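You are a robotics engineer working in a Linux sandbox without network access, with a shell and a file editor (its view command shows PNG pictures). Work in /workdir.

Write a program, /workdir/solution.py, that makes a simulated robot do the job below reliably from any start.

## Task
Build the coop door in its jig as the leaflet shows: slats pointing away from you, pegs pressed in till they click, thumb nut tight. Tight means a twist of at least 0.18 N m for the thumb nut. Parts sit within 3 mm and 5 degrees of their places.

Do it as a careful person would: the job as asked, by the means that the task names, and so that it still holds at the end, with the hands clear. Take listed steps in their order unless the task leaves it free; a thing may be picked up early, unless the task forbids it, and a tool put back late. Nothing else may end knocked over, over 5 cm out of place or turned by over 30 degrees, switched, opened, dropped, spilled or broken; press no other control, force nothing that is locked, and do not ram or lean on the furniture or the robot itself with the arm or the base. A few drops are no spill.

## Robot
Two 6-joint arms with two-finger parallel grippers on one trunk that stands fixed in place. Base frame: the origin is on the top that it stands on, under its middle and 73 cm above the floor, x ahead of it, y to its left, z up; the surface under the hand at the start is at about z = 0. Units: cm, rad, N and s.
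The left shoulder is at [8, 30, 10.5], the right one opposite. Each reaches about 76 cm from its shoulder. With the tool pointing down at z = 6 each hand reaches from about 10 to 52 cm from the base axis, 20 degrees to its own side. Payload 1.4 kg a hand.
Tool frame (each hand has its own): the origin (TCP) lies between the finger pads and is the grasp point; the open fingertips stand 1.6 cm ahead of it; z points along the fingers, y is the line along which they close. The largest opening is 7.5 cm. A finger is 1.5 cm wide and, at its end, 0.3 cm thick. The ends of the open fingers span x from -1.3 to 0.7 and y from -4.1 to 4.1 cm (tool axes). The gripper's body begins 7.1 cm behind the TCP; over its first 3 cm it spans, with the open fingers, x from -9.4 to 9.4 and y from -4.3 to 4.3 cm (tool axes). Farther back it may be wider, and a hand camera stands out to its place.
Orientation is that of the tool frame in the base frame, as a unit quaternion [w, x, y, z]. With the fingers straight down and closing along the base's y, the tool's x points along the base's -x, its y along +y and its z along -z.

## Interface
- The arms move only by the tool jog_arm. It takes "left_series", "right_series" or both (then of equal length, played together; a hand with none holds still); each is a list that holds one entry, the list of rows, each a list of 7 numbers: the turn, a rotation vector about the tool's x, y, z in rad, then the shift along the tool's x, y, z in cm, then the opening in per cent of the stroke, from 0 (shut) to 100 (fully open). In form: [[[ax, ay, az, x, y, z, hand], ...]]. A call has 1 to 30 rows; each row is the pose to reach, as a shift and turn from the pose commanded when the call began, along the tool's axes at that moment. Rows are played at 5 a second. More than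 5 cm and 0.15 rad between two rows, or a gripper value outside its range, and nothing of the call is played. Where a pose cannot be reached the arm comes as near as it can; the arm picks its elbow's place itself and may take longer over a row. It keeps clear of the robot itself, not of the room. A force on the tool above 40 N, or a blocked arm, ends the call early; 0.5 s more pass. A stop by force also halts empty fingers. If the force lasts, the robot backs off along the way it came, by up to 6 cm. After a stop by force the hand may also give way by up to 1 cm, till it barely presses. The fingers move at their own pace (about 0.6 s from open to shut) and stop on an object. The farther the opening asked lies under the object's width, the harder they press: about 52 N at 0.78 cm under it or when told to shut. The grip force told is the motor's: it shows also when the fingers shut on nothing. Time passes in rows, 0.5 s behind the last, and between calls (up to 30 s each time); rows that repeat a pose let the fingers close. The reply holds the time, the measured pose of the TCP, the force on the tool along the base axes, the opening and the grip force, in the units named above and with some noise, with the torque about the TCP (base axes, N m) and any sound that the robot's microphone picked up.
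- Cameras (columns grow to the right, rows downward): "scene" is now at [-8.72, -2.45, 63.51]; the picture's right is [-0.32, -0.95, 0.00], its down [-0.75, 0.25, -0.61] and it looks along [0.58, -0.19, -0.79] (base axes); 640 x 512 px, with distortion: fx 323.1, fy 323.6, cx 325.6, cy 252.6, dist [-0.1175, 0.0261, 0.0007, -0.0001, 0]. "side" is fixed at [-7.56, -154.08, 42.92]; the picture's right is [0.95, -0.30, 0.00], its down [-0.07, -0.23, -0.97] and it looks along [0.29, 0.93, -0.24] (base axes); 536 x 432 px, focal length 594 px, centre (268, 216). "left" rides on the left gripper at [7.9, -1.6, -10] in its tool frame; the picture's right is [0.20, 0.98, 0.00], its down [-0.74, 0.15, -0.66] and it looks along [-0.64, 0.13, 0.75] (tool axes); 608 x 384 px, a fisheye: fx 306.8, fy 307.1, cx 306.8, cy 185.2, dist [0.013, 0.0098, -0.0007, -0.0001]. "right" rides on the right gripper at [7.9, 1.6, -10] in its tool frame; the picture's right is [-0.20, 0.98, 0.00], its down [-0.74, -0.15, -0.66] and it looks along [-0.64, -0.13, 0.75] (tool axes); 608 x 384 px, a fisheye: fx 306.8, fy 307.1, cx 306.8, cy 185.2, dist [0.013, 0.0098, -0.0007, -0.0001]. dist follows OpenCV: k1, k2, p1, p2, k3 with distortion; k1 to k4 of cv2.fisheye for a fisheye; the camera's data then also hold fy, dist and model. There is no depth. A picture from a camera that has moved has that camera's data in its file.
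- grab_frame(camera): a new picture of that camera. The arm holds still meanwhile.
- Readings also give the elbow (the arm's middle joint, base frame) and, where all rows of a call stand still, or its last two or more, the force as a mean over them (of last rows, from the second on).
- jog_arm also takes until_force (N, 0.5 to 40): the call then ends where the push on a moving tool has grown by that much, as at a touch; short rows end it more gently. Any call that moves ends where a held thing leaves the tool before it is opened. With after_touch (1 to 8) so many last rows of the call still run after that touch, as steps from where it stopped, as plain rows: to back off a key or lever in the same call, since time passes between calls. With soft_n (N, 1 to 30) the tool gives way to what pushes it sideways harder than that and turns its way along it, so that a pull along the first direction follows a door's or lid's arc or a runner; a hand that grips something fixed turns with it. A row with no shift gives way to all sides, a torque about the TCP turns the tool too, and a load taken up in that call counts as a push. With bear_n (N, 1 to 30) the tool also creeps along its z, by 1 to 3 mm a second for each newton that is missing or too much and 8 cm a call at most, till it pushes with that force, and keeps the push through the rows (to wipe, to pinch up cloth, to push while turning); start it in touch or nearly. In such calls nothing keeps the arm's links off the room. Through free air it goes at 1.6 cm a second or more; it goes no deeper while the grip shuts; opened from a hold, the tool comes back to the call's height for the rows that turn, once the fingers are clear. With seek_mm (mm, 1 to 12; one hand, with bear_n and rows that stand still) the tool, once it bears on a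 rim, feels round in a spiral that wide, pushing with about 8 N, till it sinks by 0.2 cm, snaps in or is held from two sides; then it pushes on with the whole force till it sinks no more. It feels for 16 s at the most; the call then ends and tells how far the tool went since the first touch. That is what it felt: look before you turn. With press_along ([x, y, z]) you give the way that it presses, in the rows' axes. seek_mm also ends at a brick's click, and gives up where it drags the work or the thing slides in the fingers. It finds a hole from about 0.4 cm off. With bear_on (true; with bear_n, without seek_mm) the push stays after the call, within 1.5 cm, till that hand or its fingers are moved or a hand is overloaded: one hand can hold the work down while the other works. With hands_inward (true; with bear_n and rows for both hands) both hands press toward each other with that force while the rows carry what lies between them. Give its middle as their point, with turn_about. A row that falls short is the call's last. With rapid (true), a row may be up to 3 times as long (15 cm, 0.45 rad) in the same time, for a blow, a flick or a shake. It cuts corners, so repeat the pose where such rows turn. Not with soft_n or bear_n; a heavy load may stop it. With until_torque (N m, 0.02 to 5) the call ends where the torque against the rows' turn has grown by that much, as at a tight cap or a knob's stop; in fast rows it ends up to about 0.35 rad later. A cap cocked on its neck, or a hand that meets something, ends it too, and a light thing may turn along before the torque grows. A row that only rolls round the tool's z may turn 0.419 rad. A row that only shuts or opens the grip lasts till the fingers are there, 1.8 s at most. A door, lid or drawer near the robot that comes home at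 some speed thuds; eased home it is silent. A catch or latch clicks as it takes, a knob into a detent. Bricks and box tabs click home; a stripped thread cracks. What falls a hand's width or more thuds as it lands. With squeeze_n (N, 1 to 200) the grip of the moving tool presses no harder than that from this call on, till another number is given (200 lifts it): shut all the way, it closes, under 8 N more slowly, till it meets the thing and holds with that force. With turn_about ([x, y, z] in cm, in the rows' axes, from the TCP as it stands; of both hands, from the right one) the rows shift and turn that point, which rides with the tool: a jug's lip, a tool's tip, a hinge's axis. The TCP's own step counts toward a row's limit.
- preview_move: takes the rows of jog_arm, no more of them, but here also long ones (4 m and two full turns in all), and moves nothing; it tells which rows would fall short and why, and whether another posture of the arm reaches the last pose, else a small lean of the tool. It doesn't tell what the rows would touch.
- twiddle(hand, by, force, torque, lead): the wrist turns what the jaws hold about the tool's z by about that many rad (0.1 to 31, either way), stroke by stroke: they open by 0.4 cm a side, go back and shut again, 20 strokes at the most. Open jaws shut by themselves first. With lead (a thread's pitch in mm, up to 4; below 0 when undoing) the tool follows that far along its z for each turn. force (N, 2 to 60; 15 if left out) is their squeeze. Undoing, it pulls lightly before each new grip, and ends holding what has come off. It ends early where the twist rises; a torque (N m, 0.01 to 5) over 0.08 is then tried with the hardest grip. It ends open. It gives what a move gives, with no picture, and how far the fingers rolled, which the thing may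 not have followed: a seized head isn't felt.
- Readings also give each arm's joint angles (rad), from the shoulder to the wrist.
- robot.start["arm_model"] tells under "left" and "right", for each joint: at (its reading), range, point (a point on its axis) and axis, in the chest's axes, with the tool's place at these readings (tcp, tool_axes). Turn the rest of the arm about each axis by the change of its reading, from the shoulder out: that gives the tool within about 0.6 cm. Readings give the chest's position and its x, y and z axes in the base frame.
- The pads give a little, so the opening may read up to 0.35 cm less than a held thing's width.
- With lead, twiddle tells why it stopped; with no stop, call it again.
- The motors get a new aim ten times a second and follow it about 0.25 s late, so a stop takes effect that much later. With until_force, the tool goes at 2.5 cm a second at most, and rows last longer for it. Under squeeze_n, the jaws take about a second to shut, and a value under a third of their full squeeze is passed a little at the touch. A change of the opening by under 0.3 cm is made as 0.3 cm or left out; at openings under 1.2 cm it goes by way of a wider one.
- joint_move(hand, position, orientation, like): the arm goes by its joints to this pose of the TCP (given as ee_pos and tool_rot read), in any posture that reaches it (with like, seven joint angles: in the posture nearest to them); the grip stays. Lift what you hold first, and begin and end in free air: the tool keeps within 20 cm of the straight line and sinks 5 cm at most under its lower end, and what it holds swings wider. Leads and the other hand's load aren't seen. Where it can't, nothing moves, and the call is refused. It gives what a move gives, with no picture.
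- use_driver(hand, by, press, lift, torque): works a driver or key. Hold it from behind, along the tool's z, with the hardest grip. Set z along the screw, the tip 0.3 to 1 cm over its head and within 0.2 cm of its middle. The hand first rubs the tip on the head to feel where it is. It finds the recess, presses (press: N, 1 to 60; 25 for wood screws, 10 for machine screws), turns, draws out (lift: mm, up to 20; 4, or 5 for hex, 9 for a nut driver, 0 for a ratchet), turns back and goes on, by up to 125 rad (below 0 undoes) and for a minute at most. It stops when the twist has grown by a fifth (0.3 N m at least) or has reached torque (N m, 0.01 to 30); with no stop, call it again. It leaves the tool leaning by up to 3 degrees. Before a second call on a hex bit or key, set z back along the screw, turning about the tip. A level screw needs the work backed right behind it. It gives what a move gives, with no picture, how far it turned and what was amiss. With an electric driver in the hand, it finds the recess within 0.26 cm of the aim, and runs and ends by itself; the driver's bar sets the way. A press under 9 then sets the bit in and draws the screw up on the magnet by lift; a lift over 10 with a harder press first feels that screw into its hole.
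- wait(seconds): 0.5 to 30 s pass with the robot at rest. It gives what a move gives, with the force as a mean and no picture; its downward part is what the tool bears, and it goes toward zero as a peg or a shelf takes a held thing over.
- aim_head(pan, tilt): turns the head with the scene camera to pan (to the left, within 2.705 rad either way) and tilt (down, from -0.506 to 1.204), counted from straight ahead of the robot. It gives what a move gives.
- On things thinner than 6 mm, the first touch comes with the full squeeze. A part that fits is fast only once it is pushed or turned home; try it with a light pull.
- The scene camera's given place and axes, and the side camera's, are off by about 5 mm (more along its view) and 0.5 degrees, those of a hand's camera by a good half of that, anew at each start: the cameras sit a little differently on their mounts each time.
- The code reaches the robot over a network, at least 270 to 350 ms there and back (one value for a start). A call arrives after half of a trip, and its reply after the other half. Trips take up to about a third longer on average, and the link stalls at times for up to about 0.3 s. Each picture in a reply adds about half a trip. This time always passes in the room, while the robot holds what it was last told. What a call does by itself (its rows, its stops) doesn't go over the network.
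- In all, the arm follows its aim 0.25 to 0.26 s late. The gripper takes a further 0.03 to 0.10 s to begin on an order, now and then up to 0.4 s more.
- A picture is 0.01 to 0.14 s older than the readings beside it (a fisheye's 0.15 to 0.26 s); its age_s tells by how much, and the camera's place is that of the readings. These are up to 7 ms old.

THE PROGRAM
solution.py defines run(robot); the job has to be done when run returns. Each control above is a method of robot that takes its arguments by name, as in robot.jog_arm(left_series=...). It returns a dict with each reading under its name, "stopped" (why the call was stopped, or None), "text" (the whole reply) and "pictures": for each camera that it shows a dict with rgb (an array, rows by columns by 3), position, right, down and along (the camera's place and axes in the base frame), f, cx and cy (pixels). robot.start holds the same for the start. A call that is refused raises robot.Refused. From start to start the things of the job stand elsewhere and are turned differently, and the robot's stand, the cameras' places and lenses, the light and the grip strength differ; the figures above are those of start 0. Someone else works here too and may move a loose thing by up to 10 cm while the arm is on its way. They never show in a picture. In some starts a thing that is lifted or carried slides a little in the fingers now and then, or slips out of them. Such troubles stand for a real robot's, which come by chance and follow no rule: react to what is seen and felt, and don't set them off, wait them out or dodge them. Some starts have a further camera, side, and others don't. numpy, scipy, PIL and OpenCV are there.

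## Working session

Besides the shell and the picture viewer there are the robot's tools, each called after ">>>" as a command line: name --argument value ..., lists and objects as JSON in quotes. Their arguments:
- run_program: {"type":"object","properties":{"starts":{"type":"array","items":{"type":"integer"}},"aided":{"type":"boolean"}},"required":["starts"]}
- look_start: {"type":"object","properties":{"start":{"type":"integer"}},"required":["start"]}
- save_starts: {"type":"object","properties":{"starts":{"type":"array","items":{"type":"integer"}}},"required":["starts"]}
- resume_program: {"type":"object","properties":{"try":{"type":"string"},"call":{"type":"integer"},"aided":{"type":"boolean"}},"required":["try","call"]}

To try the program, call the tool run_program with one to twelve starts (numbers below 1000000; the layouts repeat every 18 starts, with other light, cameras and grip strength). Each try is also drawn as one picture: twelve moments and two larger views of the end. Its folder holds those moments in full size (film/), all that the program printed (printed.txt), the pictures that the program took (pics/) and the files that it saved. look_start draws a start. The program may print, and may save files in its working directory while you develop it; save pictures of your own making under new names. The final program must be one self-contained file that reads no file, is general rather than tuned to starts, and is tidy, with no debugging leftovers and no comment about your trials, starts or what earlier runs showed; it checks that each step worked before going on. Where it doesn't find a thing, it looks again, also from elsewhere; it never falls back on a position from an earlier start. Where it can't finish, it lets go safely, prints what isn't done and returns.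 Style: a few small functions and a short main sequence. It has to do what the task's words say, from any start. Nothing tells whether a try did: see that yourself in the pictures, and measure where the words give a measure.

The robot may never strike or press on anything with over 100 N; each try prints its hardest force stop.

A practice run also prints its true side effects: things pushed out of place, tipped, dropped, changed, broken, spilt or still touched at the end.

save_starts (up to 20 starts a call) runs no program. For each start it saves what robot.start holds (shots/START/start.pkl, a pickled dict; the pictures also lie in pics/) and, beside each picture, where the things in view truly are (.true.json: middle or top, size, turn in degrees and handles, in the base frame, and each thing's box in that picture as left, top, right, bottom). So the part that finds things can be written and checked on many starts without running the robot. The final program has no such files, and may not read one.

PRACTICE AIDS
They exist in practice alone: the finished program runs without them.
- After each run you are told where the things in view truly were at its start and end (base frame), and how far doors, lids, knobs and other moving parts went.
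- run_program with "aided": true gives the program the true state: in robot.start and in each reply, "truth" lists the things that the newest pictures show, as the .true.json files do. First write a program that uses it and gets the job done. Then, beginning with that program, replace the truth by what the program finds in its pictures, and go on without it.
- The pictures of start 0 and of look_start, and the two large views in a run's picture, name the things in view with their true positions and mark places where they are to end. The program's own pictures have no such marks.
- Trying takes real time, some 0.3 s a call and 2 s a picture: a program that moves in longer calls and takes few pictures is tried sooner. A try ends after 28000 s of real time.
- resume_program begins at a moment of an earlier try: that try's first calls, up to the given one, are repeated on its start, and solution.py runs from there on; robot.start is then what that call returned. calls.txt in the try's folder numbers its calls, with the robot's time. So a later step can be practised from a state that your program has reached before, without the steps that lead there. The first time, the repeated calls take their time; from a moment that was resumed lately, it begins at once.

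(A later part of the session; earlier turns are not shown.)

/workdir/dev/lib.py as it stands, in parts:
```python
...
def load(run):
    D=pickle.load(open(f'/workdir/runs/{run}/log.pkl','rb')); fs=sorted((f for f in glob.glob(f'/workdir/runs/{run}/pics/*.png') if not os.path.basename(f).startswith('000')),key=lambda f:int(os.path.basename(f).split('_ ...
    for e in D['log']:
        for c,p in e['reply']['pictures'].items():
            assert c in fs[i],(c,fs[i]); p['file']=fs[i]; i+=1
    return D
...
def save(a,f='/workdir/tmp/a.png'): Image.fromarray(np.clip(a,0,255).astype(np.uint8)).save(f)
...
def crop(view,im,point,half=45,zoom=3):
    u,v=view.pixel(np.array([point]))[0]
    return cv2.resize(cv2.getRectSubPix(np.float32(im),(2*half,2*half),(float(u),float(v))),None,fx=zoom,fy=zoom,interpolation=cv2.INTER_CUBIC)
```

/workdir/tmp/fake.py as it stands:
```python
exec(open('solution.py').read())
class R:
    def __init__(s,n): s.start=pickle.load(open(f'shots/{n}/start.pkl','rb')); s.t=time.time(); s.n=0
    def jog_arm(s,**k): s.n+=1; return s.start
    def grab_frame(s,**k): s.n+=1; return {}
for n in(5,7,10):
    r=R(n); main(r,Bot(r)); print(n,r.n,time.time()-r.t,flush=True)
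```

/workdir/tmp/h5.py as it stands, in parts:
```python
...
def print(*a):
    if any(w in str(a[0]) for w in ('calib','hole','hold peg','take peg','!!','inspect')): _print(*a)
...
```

View /workdir/runs/043_start320/film.png

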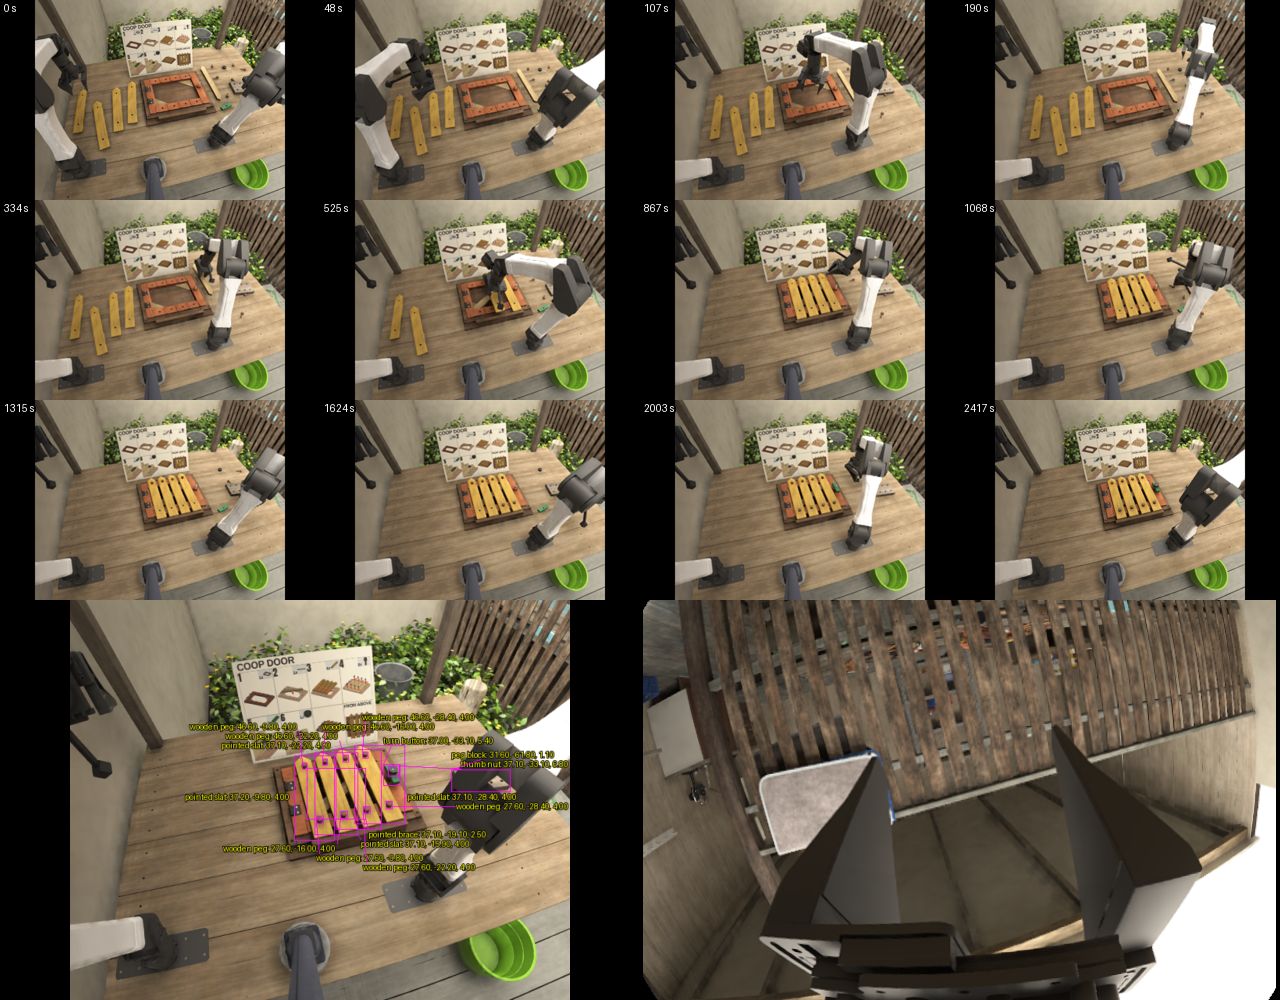

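```bash
cd /workdir && cat dev/lib.py | head -40; cat dev/replay.py; for d in runs/043_start3*; do echo -n "$d $(ls $d/pics/*.png | wc -l) "; ls $d/pics/*.png | tail -1; done
python3 - <<'E'
import glob
from PIL import Image, ImageDraw
ims=[]
for d in sorted(glob.glob('runs/043_start3*')):
    f=sorted(glob.glob(d+'/pics/*right.png'))[-1]
    im=Image.open(f).convert('RGB').crop((100,0,508,300)); ImageDraw.Draw(im).text((4,4),d[-3:],fill=(255,255,0)); ims.append(im)
W=Image.new('RGB',(408*4,300*3))
for i,im in enumerate(ims): W.paste(im,(408*(i%4),300*(i//4)))
W.save('tmp/a.png')
E
```

```text
import sys,glob,pickle,json,time,os
from PIL import Image
for f in sorted(glob.glob('/workdir/src/[0-9]*.py')): exec(compile(open(f).read(),f,'exec'))
np.set_printoptions(suppress=True,linewidth=220,precision=2)
def load(run):
    D=pickle.load(open(f'/workdir/runs/{run}/log.pkl','rb')); fs=sorted((f for f in glob.glob(f'/workdir/runs/{run}/pics/*.png') if not os.path.basename(f).startswith('000')),key=lambda f:int(os.path.basename(f).split('_')[0])); i=len(fs)-sum(len(e['reply']['pictures']) for e in D['log'])
    for e in D['log']:
        for c,p in e['reply']['pictures'].items():
            assert c in fs[i],(c,fs[i]); p['file']=fs[i]; i+=1
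    return D
def pic(p):
    p=dict(p)
    if 'rgb' not in p: p['rgb']=np.array(Image.open(p['file']).convert('RGB'))
    return p
class Still:
    class Refused(Exception): pass
    def __init__(s,start): s.start=start
def pics(D,cam): return [e['reply']['pictures'][cam] for e in D['log'] if cam in e['reply']['pictures']]
def truth(D):
    best=[]
    for e in D['log']:
        t=e['reply'].get('truth')
        if t and len(t)>len(best): best=t
    return best
def save(a,f='/workdir/tmp/a.png'): Image.fromarray(np.clip(a,0,255).astype(np.uint8)).save(f)
def tile(ims,cols):
    h=max(i.shape[0] for i in ims); w=max(i.shape[1] for i in ims); W=np.zeros((h*(-(-len(ims)//cols)),w*cols,3),np.float32)
    for k,i in enumerate(ims): W[k//cols*h:k//cols*h+i.shape[0],k%cols*w:k%cols*w+i.shape[1]]=i
    return W

_D={}
def cached(run):
    if run not in _D: _D[run]=load(run)
    return _D[run]
def getview(run,call,side='right'):
    """Calibrated, balanced view of a logged grab; returns arm, view, hand pose."""
    D=cached(run); S=D['extra']['states']; st=S[min(S)]
    arm=D.setdefault('arm'+side,None) or Arm(Still(D['start']),side); D['arm'+side]=arm
    s=st['arms'][side=='left']; arm.errors=s['errors']; arm.tone=s['tone']
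    arm.reply=next(e['reply'] for e in D['log'][call-2::-1] if side+'_joint angles' in e['reply']); arm.q=np.array(arm.read('joint angles'))[JOINTS]
# replays a try's pictures through the program; the arms are a kinematic stand-in
exec(open('/workdir/dev/lib.py').read()); exec(open('/workdir/dev/fake.py').read().split("if __name__")[0])
import traceback as _tb
class Replay(Fake):
    def __init__(s,n,run,last):
        Fake.__init__(s,n,globals()); s.w=0; s.last=last; s.log=[]; s.truth=[]
        s.files=sorted((f for f in glob.glob(f'/workdir/runs/{run}/pics/*.png') if not os.path.basename(f).startswith('000')),key=lambda f:int(os.path.basename(f).split('_')[0]))
    def jog_arm(s,**k):
        r=Fake.jog_arm(s,**k); r['heard']=''
        for h in s.M:
            if h+'_series' in k: r[h+'_gripper_width']=max(k[h+'_series'][0][-1][6]*.075,s.w)
        return r
    def aim_head(s,**k): pass
    def grab_frame(s,camera):
        f=s.files.pop(0); s.file=os.path.basename(f)[:-4]
        if int(s.file.split('_')[0])>s.last or camera not in f: raise KeyboardInterrupt(f+' '+camera)
        p=json.load(open(f[:-3]+'json')); p['rgb']=np.array(Image.open(f).convert('RGB'))
        if camera in s.M:
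            d=norm((s.M[camera]@s.X[camera])[:3,3]-p['position'])
            if d>0.7: print('   !! out of step',s.file,'%.1f'%d)
        return dict(pictures={camera:p},text='',stopped=None)
_take=take
def take(bench,arm,kind,M,grip,opening): bench.robot.w=span(kind,grip)-.1; return _take(bench,arm,kind,M,grip,opening)
def _p(M): return '(%.1f %.1f %.0f)' % (*M[:2, 3], heading(M))
def _things(bench, kind): return ' '.join(_p(t.pose) + '%.0f' % min(t.doubt, 999) for t in bench.all(kind))
def _plan(p): return 'score %.2f' % p.score + ('' if p.arm is None else ' %s open %.1f spot %s drag %s' % (p.arm.side, p.opening, None if p.spot is None else _p(p.spot), p.drag))
_choose,_notice,_pick=choose,Bench.notice,pick
def choose(bench, kind):
    t, p = _choose(bench, kind); print('   choose', _things(bench, kind), '->', t and _p(t.pose), _plan(p)); return t, p
def notice(bench,view,kinds,level=0.):
    s=_notice(bench,view,kinds,level); bench.views[bench.robot.file]=view
    if SLAT in kinds: print('   notice',bench.robot.file,[_p(t.pose) for t in s if t.kind is SLAT],'|',_things(bench,SLAT))
    return s
Bench.notice=notice; Bench.views={}
def pick(bench, thing, plan): print('   pick', _plan(plan)); return _pick(bench, thing, plan)
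if __name__=='__main__':
    r=Replay(int(sys.argv[1]),sys.argv[2],int(sys.argv[3])); b=Bench(r)
    try:
        for st in STEPS: print('STEP',st[0]); persist(b,*st[1:])
    except KeyboardInterrupt as e: print('end',e)
    pickle.dump(dict(views={k:{a:c for a,c in v.__dict__.items()} for k,v in b.views.items()},frame=b.frame,fixed=b.fixed,errors=[a.errors for a in b.arms],tone=[a.tone for a in b.arms]),open('/workdir/tmp/replay.pkl','wb'))
runs/043_start318 93 runs/043_start318/pics/746_right.png
runs/043_start319 93 runs/043_start319/pics/742_right.png
runs/043_start320 96 runs/043_start320/pics/755_right.png
runs/043_start321 93 runs/043_start321/pics/744_right.png
runs/043_start322 95 runs/043_start322/pics/757_right.png
runs/043_start323 94 runs/043_start323/pics/732_right.png
runs/043_start324 93 runs/043_start324/pics/737_right.png
runs/043_start325 94 runs/043_start325/pics/773_right.png
runs/043_start326 94 runs/043_start326/pics/769_right.png
runs/043_start327 104 runs/043_start327/pics/842_right.png
runs/043_start328 98 runs/043_start328/pics/801_right.png
runs/043_start329 92 runs/043_start329/pics/747_right.png
```

View /workdir/tmp/a.png

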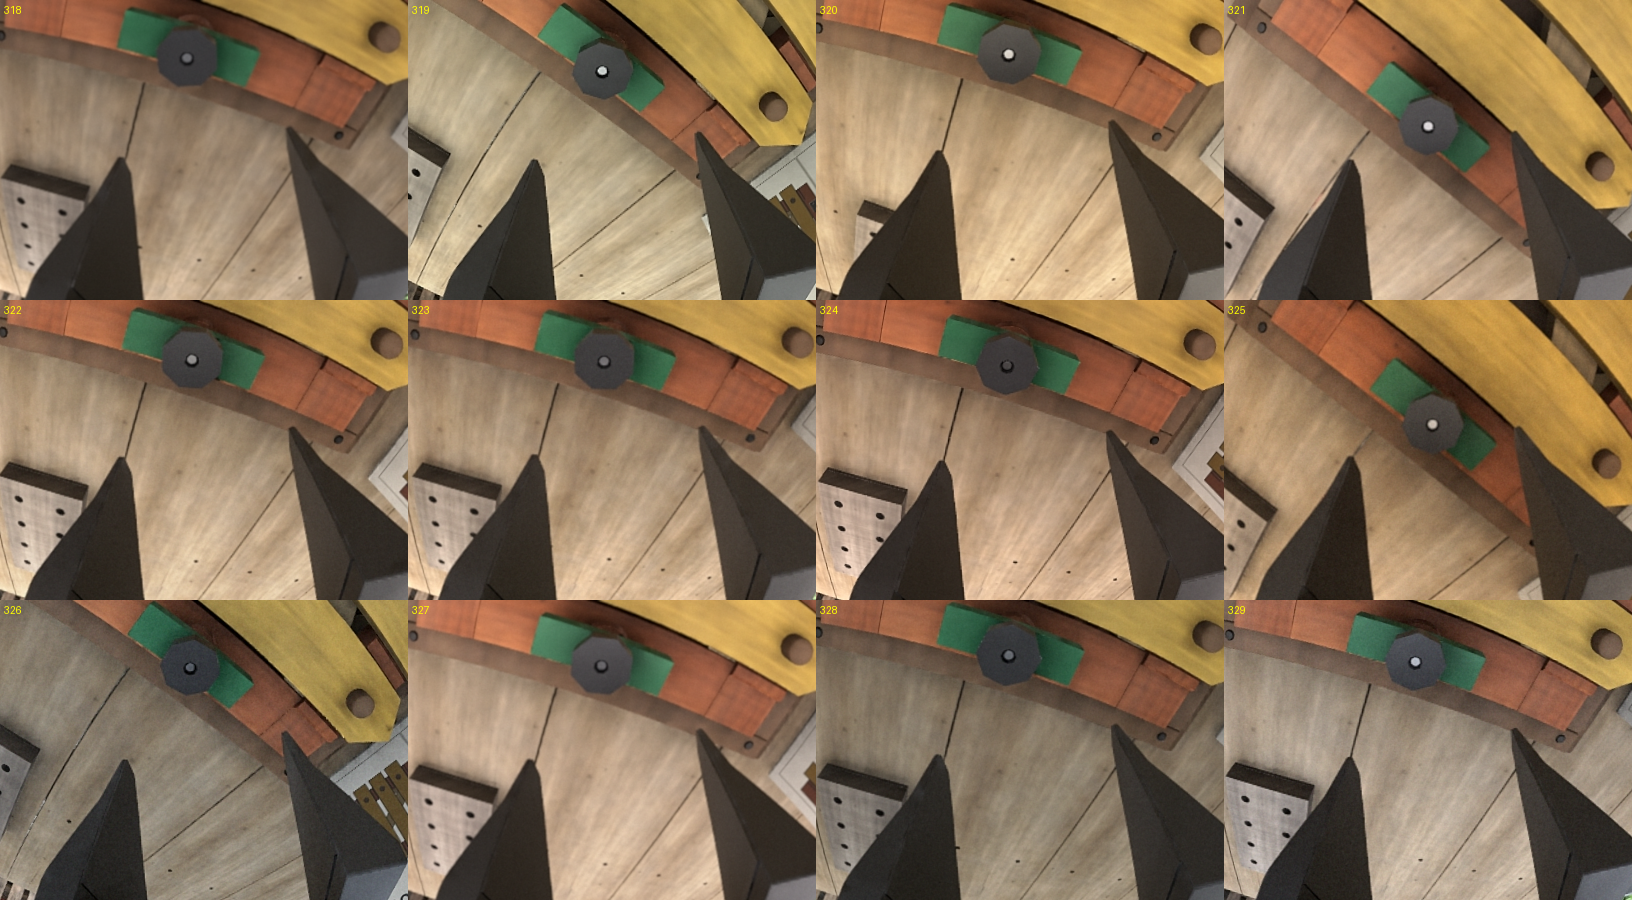

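```bash
cd /workdir && cat > tmp/seq.py <<'E'
import glob,sys,os
from PIL import Image, ImageDraw
d=sys.argv[1]; first=int(sys.argv[2]); out=sys.argv[3]
fs=sorted(glob.glob(f'runs/{d}/pics/*.png'),key=lambda f:int(os.path.basename(f).split('_')[0]))[first:]
w,h,c=243,140,8
W=Image.new('RGB',(w*c,h*(-(-len(fs)//c))))
for i,f in enumerate(fs):
    im=Image.open(f).convert('RGB').crop((30,0,578,316)).resize((w,h),Image.LANCZOS); ImageDraw.Draw(im).text((3,3),os.path.basename(f)[:-4],fill=(255,0,255)); W.paste(im,(w*(i%c),h*(i//c)))
W.save(out)
E
python3 tmp/seq.py 043_start327 38 tmp/a.png; python3 tmp/seq.py 043_start328 38 tmp/b.png; python3 tmp/seq.py 043_start320 38 tmp/c.png
```

```text
(no output)
```

View /workdir/tmp/a.png

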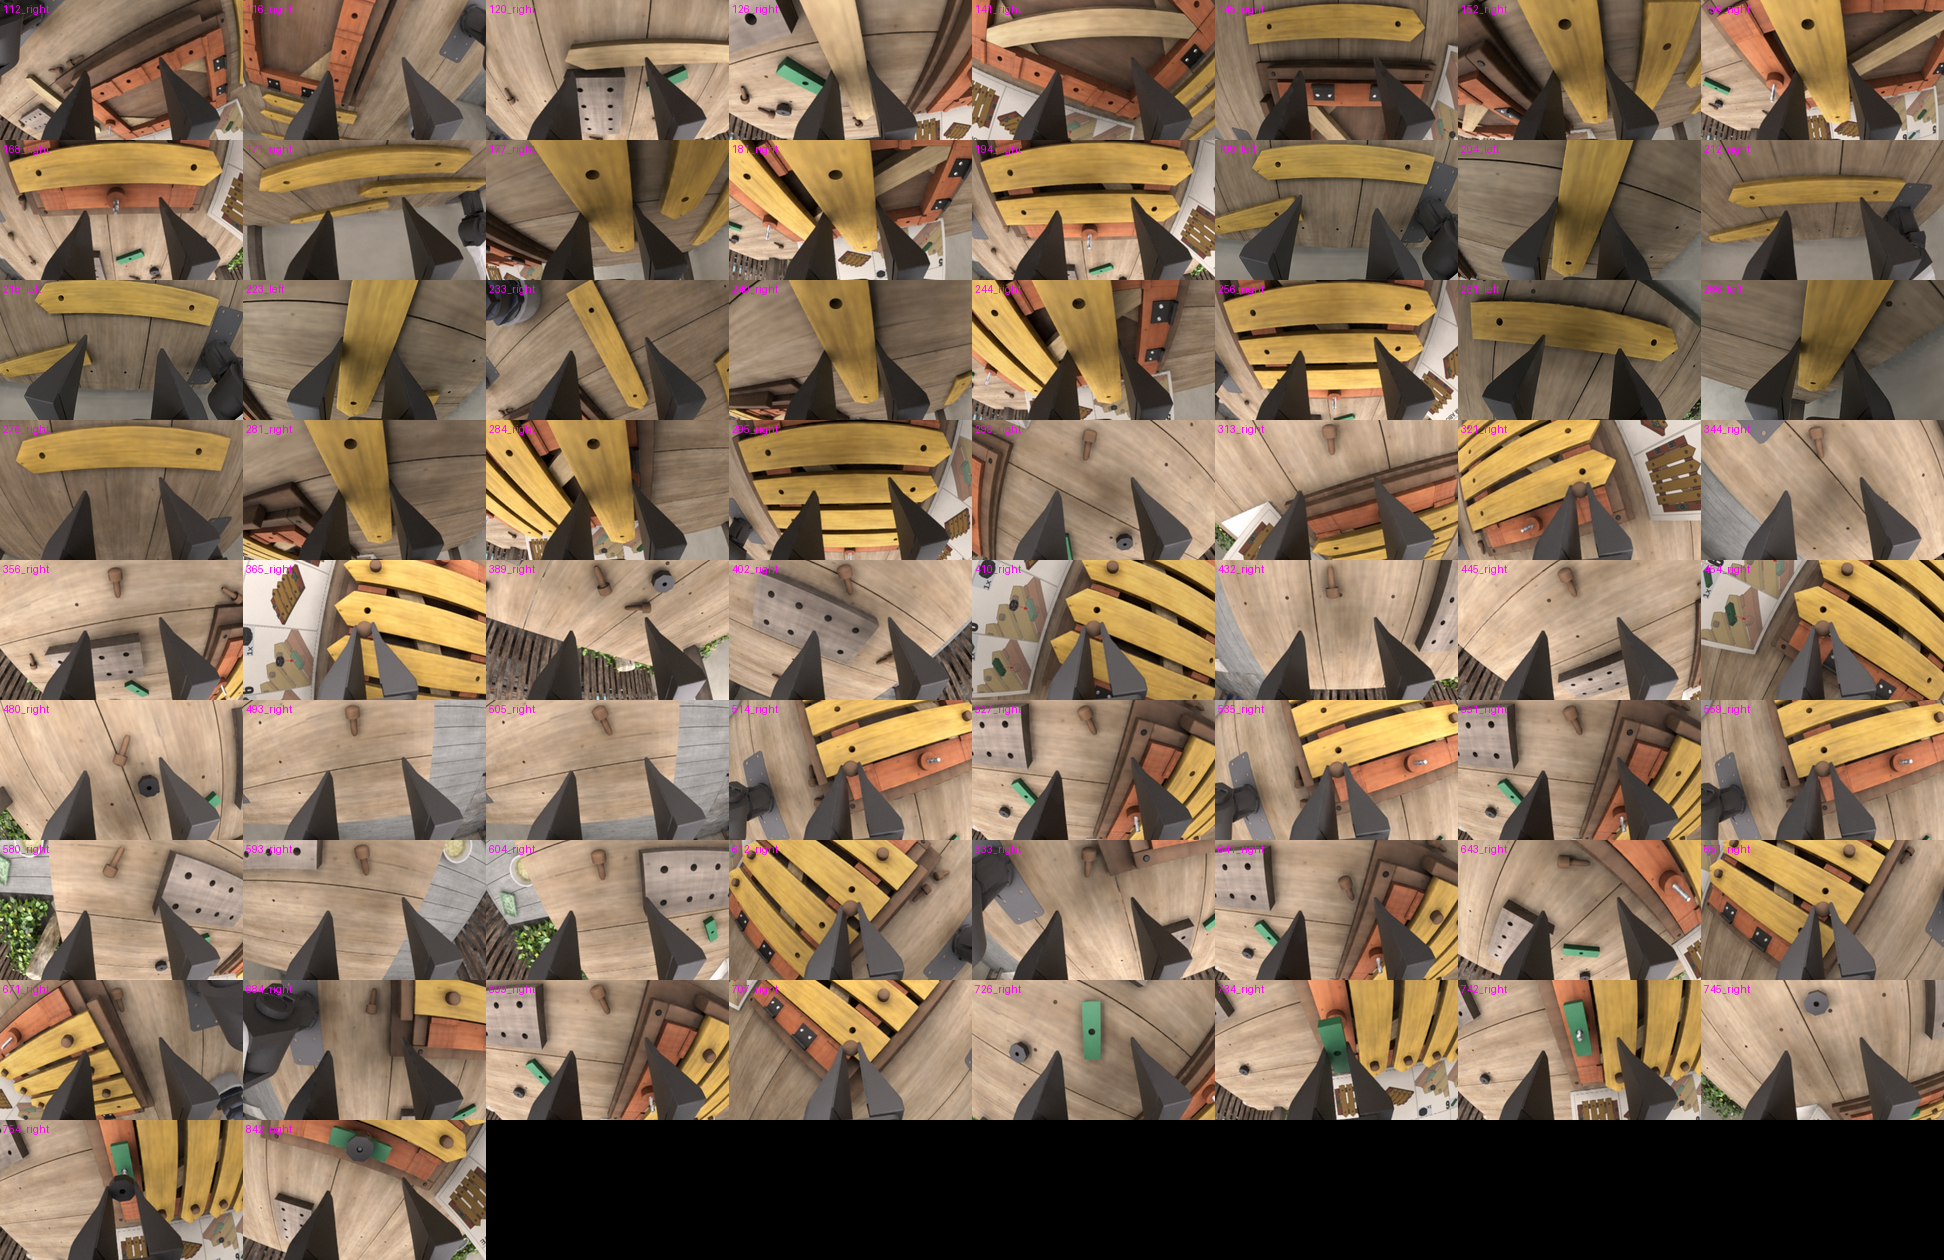

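View /workdir/tmp/b.png

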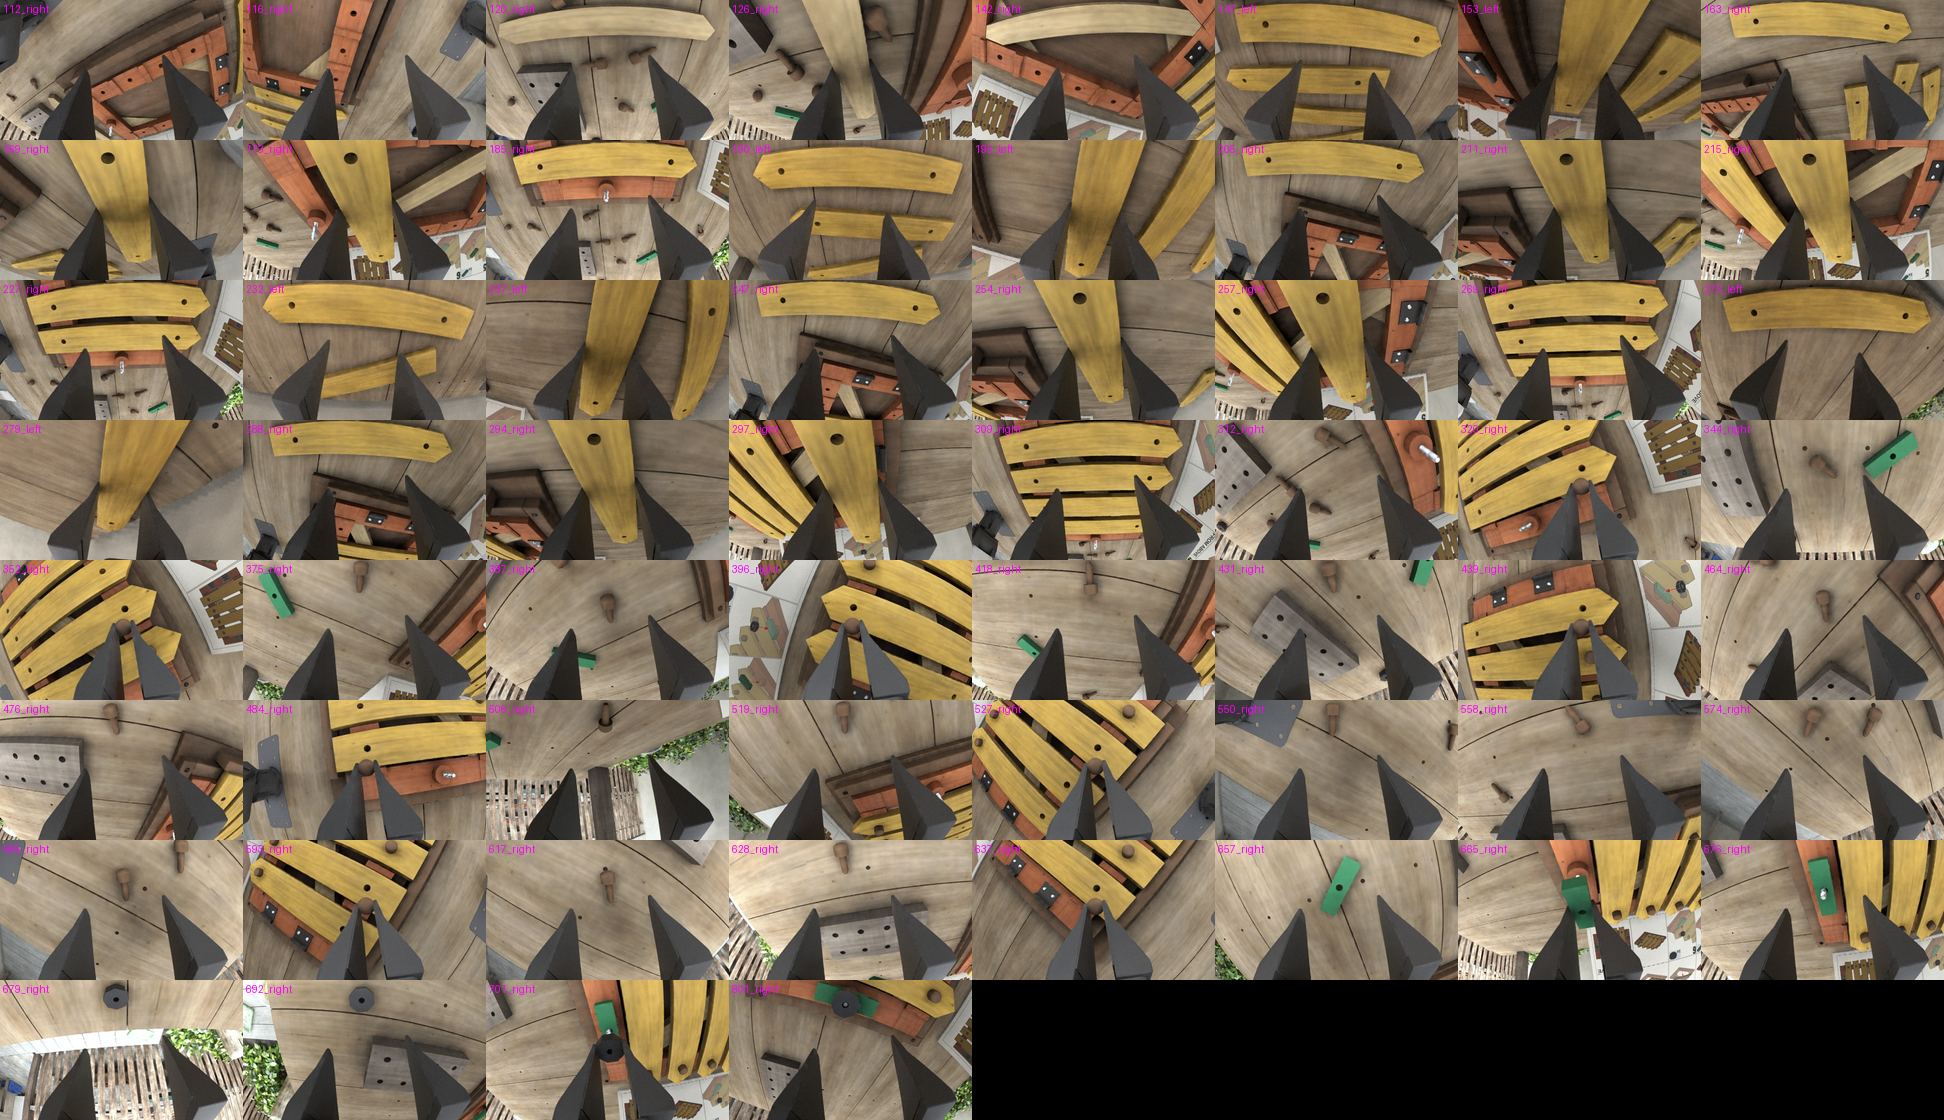

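View /workdir/tmp/c.png

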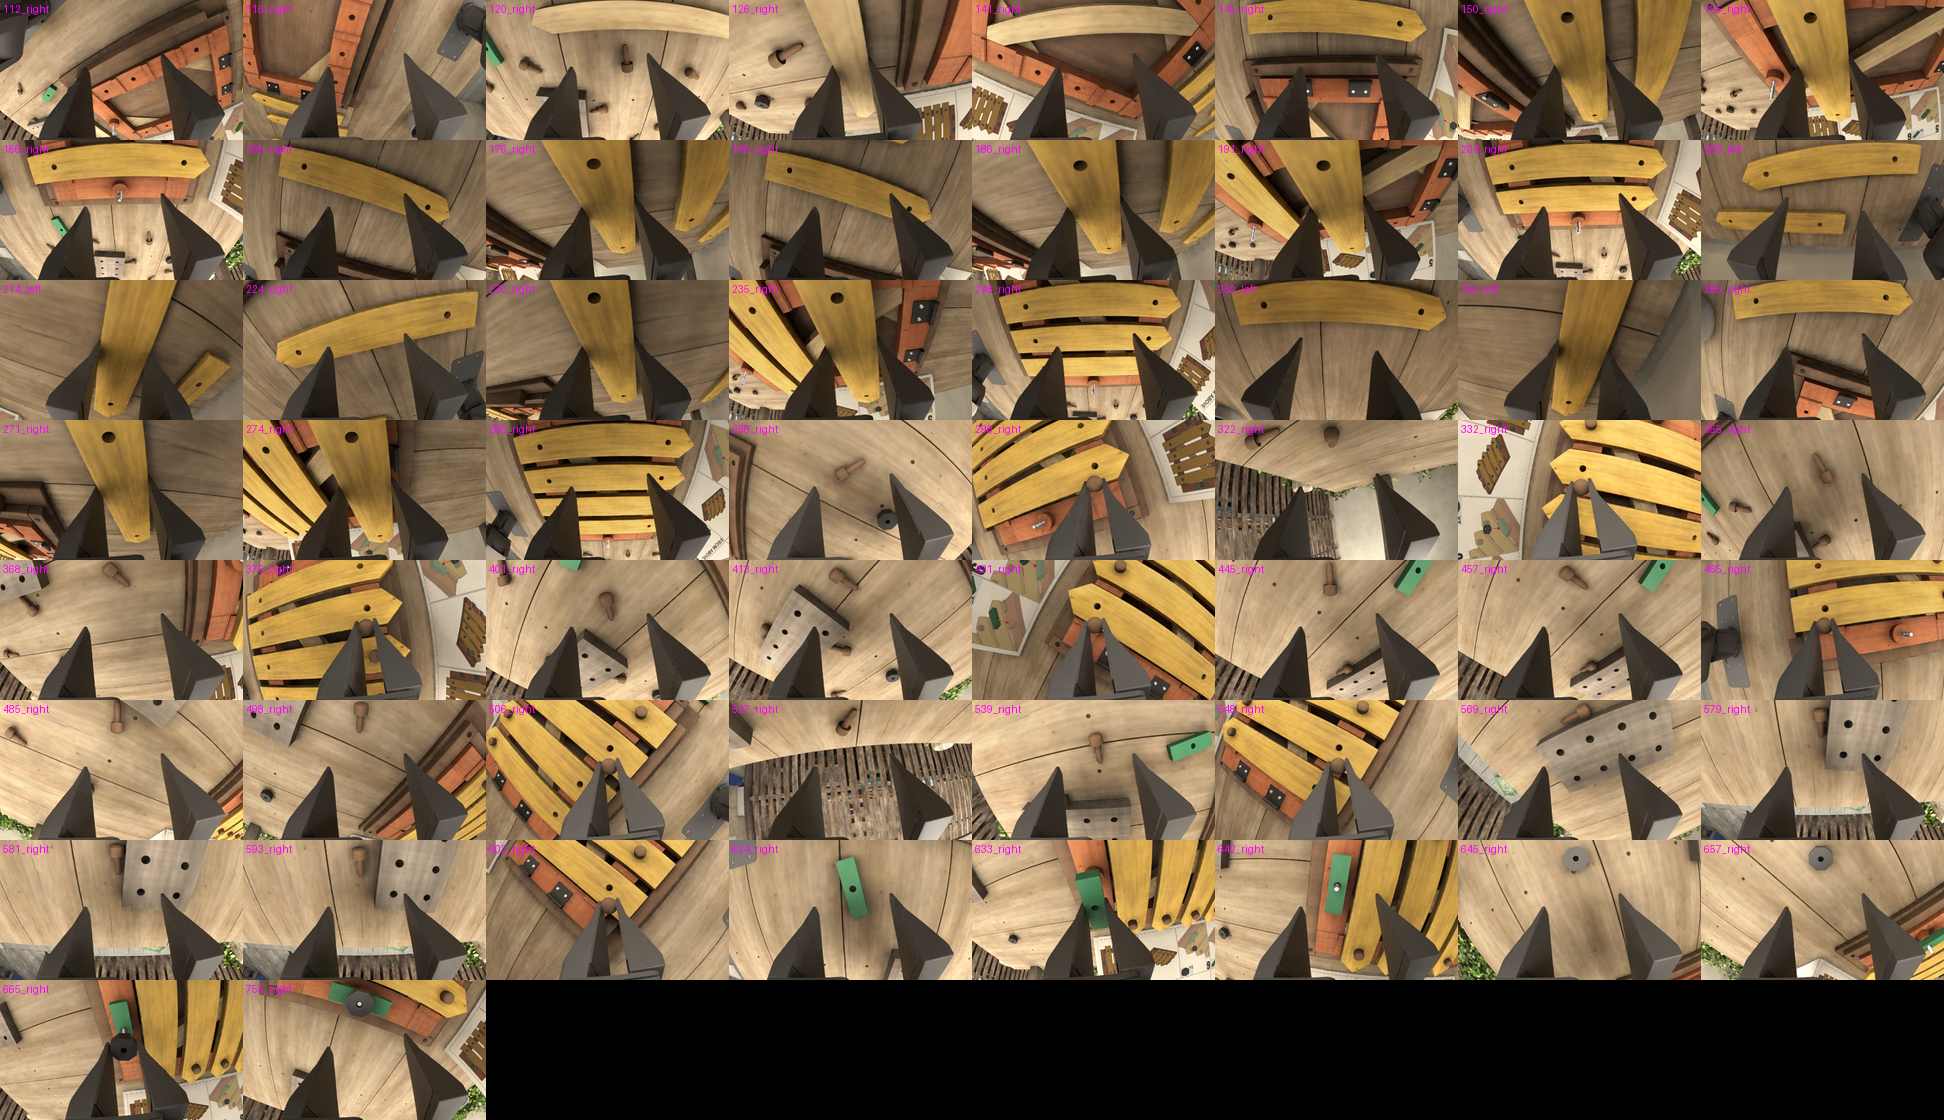

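```bash
cd /workdir && cat > tmp/cnt.py <<'E'
import glob,sys,os,json
import numpy as np
from PIL import Image
for d in sorted(glob.glob('runs/'+sys.argv[1])):
    fs=sorted(glob.glob(d+'/pics/*right.png'),key=lambda f:int(os.path.basename(f).split('_')[0]))
    out=[]
    for f in fs:
        j=json.load(open(f[:-3]+'json')); p=np.array(j['position']); a=np.array(j['along'])
        im=np.array(Image.open(f).convert('RGB')).astype(float)
        # shut fingers: grey, dark at both sides of the middle low in the picture
        def grey(u,v):
            c=im[v-3:v+4,u-3:u+4].mean((0,1)); return np.ptp(c)/c.mean()<0.3
        if a[2]>-0.75 and 6<p[2]<16 and grey(280,250) and grey(345,250) and int(os.path.basename(f).split('_')[0])>200: out.append(int(os.path.basename(f).split('_')[0]))
    print(d,len(out),out)
E
python3 tmp/cnt.py '043_start3*'; cat dev/rs.py dev/e7.py | head -120; cat dev/build.sh
```

```text
runs/043_start318 2 [442, 635]
runs/043_start319 1 [608]
runs/043_start320 0 []
runs/043_start321 0 []
runs/043_start322 0 []
runs/043_start323 0 []
runs/043_start324 0 []
runs/043_start325 0 []
runs/043_start326 1 [663]
runs/043_start327 1 [212]
runs/043_start328 3 [344, 506, 679]
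runs/043_start329 2 [556, 631]
# dev helpers: keep / restore / report
def keep(bench):
    DEV.setdefault('states', {})[len(bench.robot.log) + DEV.get('base', 0)] = dict(frame=bench.frame, fixed=list(bench.fixed), things=[(KINDS.index(t.kind), t.pose, t.doubt) for t in bench.things],
        arms=[dict(errors=a.errors, q=a.q, opening=a.opening, tone=a.tone, reply={k: v for k, v in a.reply.items() if k != 'pictures'}) for a in bench.arms])
def report(bench, tag, names=''):
    v = bench.robot.grab_frame(camera='right')
    print(tag, [(t['name'][-5:], t['centre'], t['yaw'], t['tilt']) for t in v.get('truth') or [] if abs(t['centre'][0] - 37) < 14 and abs(t['centre'][1] + 19) < 16 and names in t['name']])
    keep(bench)
def restore(robot, run, call):
    import pickle
    D = pickle.load(open(f'/workdir/runs/{run}/log.pkl', 'rb')); S = D['extra']['states'][call]
    robot.start = D['start']; DEV['base'] = call
    bench = Bench(robot); bench.frame = S['frame']; bench.fixed += S['fixed'][5:]
    bench.things = [Thing(KINDS[k], M, d) for k, M, d in S['things']]
    for a, s in zip(bench.arms, S['arms']): a.__dict__.update(s)
    return bench
def auto_restore(robot, prefix):
    import pickle, glob
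    best = (1e9,)
    for f in glob.glob(f'/workdir/runs/{prefix}*/log.pkl'):
        D = pickle.load(open(f, 'rb'))
        for call in D['extra'].get('states', {}):
            if call > len(D['log']): continue
            p, q = D['log'][call - 1]['reply']['pictures'].get('right'), robot.start['pictures'].get('right')
            best = min(best, (norm(np.array(p['position']) - q['position']) + abs(p['f'] - q['f']), f.split('/')[-2], call))
    print('restored', best)
    return restore(robot, *best[1:])


def run(robot):
    bench = Bench(robot)
    for name, *step in STEPS:
        print('STEP', name)
        try: persist(bench, *step)
        except (Trouble, robot.Refused) as e:
            print('TROUBLE', name, e); _print('TROUBLE', name, e)
            DEV['bad'] = DEV.get('bad', 0) + 1
            if name in ('survey', 'turn button') or DEV['bad'] > 1: break
        if name == 'survey': print('frame', bench.frame[:2, 3], [t.kind.name[-4:] for t in bench.things])
        report(bench, name, {'survey': 'xx', 'turn button': 'ut', 'thumb nut': 'ut'}.get(name, name.split()[0]))
    else:
        if DEV.get('strip'):
            arm = bench.right; place = np.r_[bench.stud, 8.6]; arm.opening = 4.8; bench.fixed.pop()
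            bench.travel(arm, tool(*bench.stud, 12, 90), settle=True); arm.settle(tool(*place, 90)); print('width', arm.grip(0))
            for yaw in np.arange(85, -90, -5.0):
                q = arm.solve(tool(*place, yaw), arm.q)[0]; arm.play([q] + arm.shake(q, 0.5))
                print('strip %.0f %.1f' % (yaw, wrap(heading(arm.where()) + 180)), arm.read('ft_torque')[2], arm.read('gripper_width'), arm.sounds)
                if 'crack' in arm.sounds: break
            arm.grip(4); arm.move(up(3) @ arm.aim())
    stand_clear(bench)
#!/bin/bash
# usage: dev/build.sh [extra files...]   (dev build, with logger)
cd /workdir; cat src/[0-9]*.py "$@" dev/tail.py > solution.py; python3 -m py_compile solution.py && wc -l solution.py
```

```bash
cd /workdir && cat > tmp/cnt.py <<'E'
import glob,sys,os,json
import numpy as np
from PIL import Image
for d in sorted(glob.glob('runs/'+sys.argv[1])):
    fs=sorted(glob.glob(d+'/pics/*right.png'),key=lambda f:int(os.path.basename(f).split('_')[0]))
    out=[]
    for f in fs:
        n=int(os.path.basename(f).split('_')[0])
        if n<200: continue
        j=json.load(open(f[:-3]+'json')); p=np.array(j['position']); a=np.array(j['along'])
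        if a[2]>-0.4 : pass
        tcp=p+0 
        g=p+a*(p[2]-5)/max(-a[2],.05)
        im=np.array(Image.open(f).convert('RGB')).astype(float)
        def grey(u,v):
            c=im[v-3:v+4,u-3:u+4].mean((0,1)); return np.ptp(c)/c.mean()<0.3
        l=np.log(im+4); y=((l[...,1]-l[...,2])>0.65).mean()
        if grey(285,230) and grey(335,230) and y>0.08: out.append('%d(%.0f,%.0f)'%(n,g[0],g[1]))
    print(d[-8:],len(out),*out)
E
python3 tmp/cnt.py '043_start3*'
```

```text
start318 5 305(45,-32) 338(44,-26) 368(45,-20) 509(25,-18) 620(48,-35)
start319 6 304(45,-32) 368(45,-12) 412(44,-6) 502(25,-19) 546(26,-12) 628(44,-35)
start320 1 421(44,-5)
start321 1 408(46,-14)
start322 7 295(45,-32) 324(44,-25) 359(46,-20) 404(46,-13) 492(25,-19) 534(26,-12) 618(44,-34)
start323 0
start324 0
start325 0
start326 0
start327 0
start328 0
start329 0
```

```bash
cd /workdir && cat > tmp/cnt.py <<'E'
import glob,sys,os,json
import numpy as np
for d in sorted(glob.glob('runs/'+sys.argv[1])):
    fs=sorted(glob.glob(d+'/pics/*right.png'),key=lambda f:int(os.path.basename(f).split('_')[0]))
    out=[]
    for f in fs:
        n=int(os.path.basename(f).split('_')[0])
        j=json.load(open(f[:-3]+'json')); p=np.array(j['position']); C=np.array([j['right'],j['down'],j['along']]).T
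        R=C@np.array([[-.2,.98,0],[-.74,-.15,-.66],[-.64,-.13,.75]]); t=p-R@[7.9,1.6,-10]
        tilt=np.degrees(np.arccos(-R[2,2]))
        if n>200 and 30<tilt<45 and 8<t[2]<11.5 and abs(abs(t[0]-37)-9.5)<5 and abs(t[1]+19)<15: out.append('%d(%.0f,%.0f)'%(n,t[0],t[1]))
    print(d[-8:],len(out),*out)
E
python3 tmp/cnt.py '043_start3*'; python3 tmp/cnt.py '037_start3*'
```

```text
start318 8 305(45,-31) 338(45,-25) 368(46,-19) 418(44,-7) 463(26,-31) 509(25,-19) 550(26,-13) 592(25,-7)
start319 8 304(46,-31) 335(45,-25) 368(45,-13) 412(44,-7) 458(27,-32) 502(25,-20) 546(25,-13) 587(25,-8)
start320 8 298(46,-32) 332(45,-18) 376(46,-19) 421(44,-6) 465(27,-32) 506(25,-19) 548(25,-12) 602(24,-7)
start321 8 287(46,-32) 320(45,-19) 351(44,-13) 408(46,-13) 454(27,-32) 507(24,-20) 550(25,-13) 590(24,-7)
start322 8 295(46,-31) 324(45,-25) 359(46,-19) 404(46,-13) 449(27,-31) 492(26,-20) 534(26,-13) 591(26,-7)
start323 8 311(46,-32) 341(45,-20) 375(47,-19) 406(47,-13) 450(27,-32) 491(25,-20) 533(25,-14) 580(25,-8)
start324 8 291(46,-32) 322(45,-26) 353(46,-20) 401(45,-6) 447(27,-32) 489(24,-19) 534(24,-13) 584(24,-7)
start325 8 289(45,-32) 324(45,-25) 369(46,-19) 456(44,-7) 500(27,-32) 544(24,-19) 586(25,-13) 629(24,-7)
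start326 8 288(46,-32) 322(45,-19) 367(46,-19) 414(46,-13) 462(27,-32) 505(25,-20) 562(25,-14) 621(25,-8)
start327 10 321(46,-31) 365(45,-19) 410(45,-13) 454(44,-7) 514(27,-32) 535(27,-32) 559(27,-32) 612(25,-20) 651(25,-13) 707(25,-7)
start328 8 320(46,-32) 352(45,-25) 396(44,-13) 439(46,-13) 484(27,-32) 527(25,-19) 593(25,-13) 637(24,-7)
start329 8 295(46,-32) 327(45,-25) 361(45,-13) 403(44,-7) 449(27,-32) 491(25,-20) 535(25,-13) 590(25,-7)
start306 8 287(46,-32) 320(46,-26) 353(46,-20) 397(44,-6) 443(27,-33) 484(28,-26) 527(24,-13) 568(23,-7)
start307 8 287(45,-32) 319(45,-19) 352(46,-19) 394(44,-7) 440(27,-32) 481(24,-19) 523(25,-13) 566(24,-7)
start308 8 292(46,-32) 327(45,-25) 371(45,-13) 417(44,-7) 463(27,-32) 505(25,-20) 556(25,-14) 608(25,-8)
start309 8 305(46,-31) 374(46,-32) 433(45,-19) 476(46,-19) 545(46,-13) 597(27,-32) 638(25,-20) 772(25,-13)
start310 8 316(46,-32) 345(45,-19) 387(45,-13) 443(44,-7) 487(27,-32) 540(25,-20) 599(25,-13) 639(25,-7)
start311 8 296(46,-32) 327(45,-19) 362(45,-13) 408(47,-13) 457(27,-32) 500(25,-20) 542(25,-13) 585(24,-7)
start312 8 350(46,-32) 394(45,-25) 438(45,-13) 484(44,-7) 532(27,-32) 574(25,-20) 618(25,-13) 673(25,-7)
start313 8 345(46,-31) 389(45,-25) 437(45,-13) 480(44,-7) 526(27,-31) 568(25,-20) 611(25,-13) 657(25,-7)
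start314 8 399(46,-32) 430(45,-19) 463(46,-19) 510(44,-7) 570(27,-32) 613(25,-20) 655(25,-13) 696(25,-8)
start315 8 290(46,-32) 334(45,-26) 376(45,-13) 421(46,-13) 464(27,-32) 521(24,-19) 567(25,-13) 627(24,-7)
start316 9 331(45,-32) 381(44,-19) 436(44,-12) 481(44,-5) 527(27,-33) 551(27,-33) 596(28,-26) 659(23,-13) 703(23,-7)
start317 8 288(45,-32) 321(45,-25) 377(45,-13) 422(46,-13) 469(27,-32) 514(24,-19) 555(25,-13) 602(24,-7)
```

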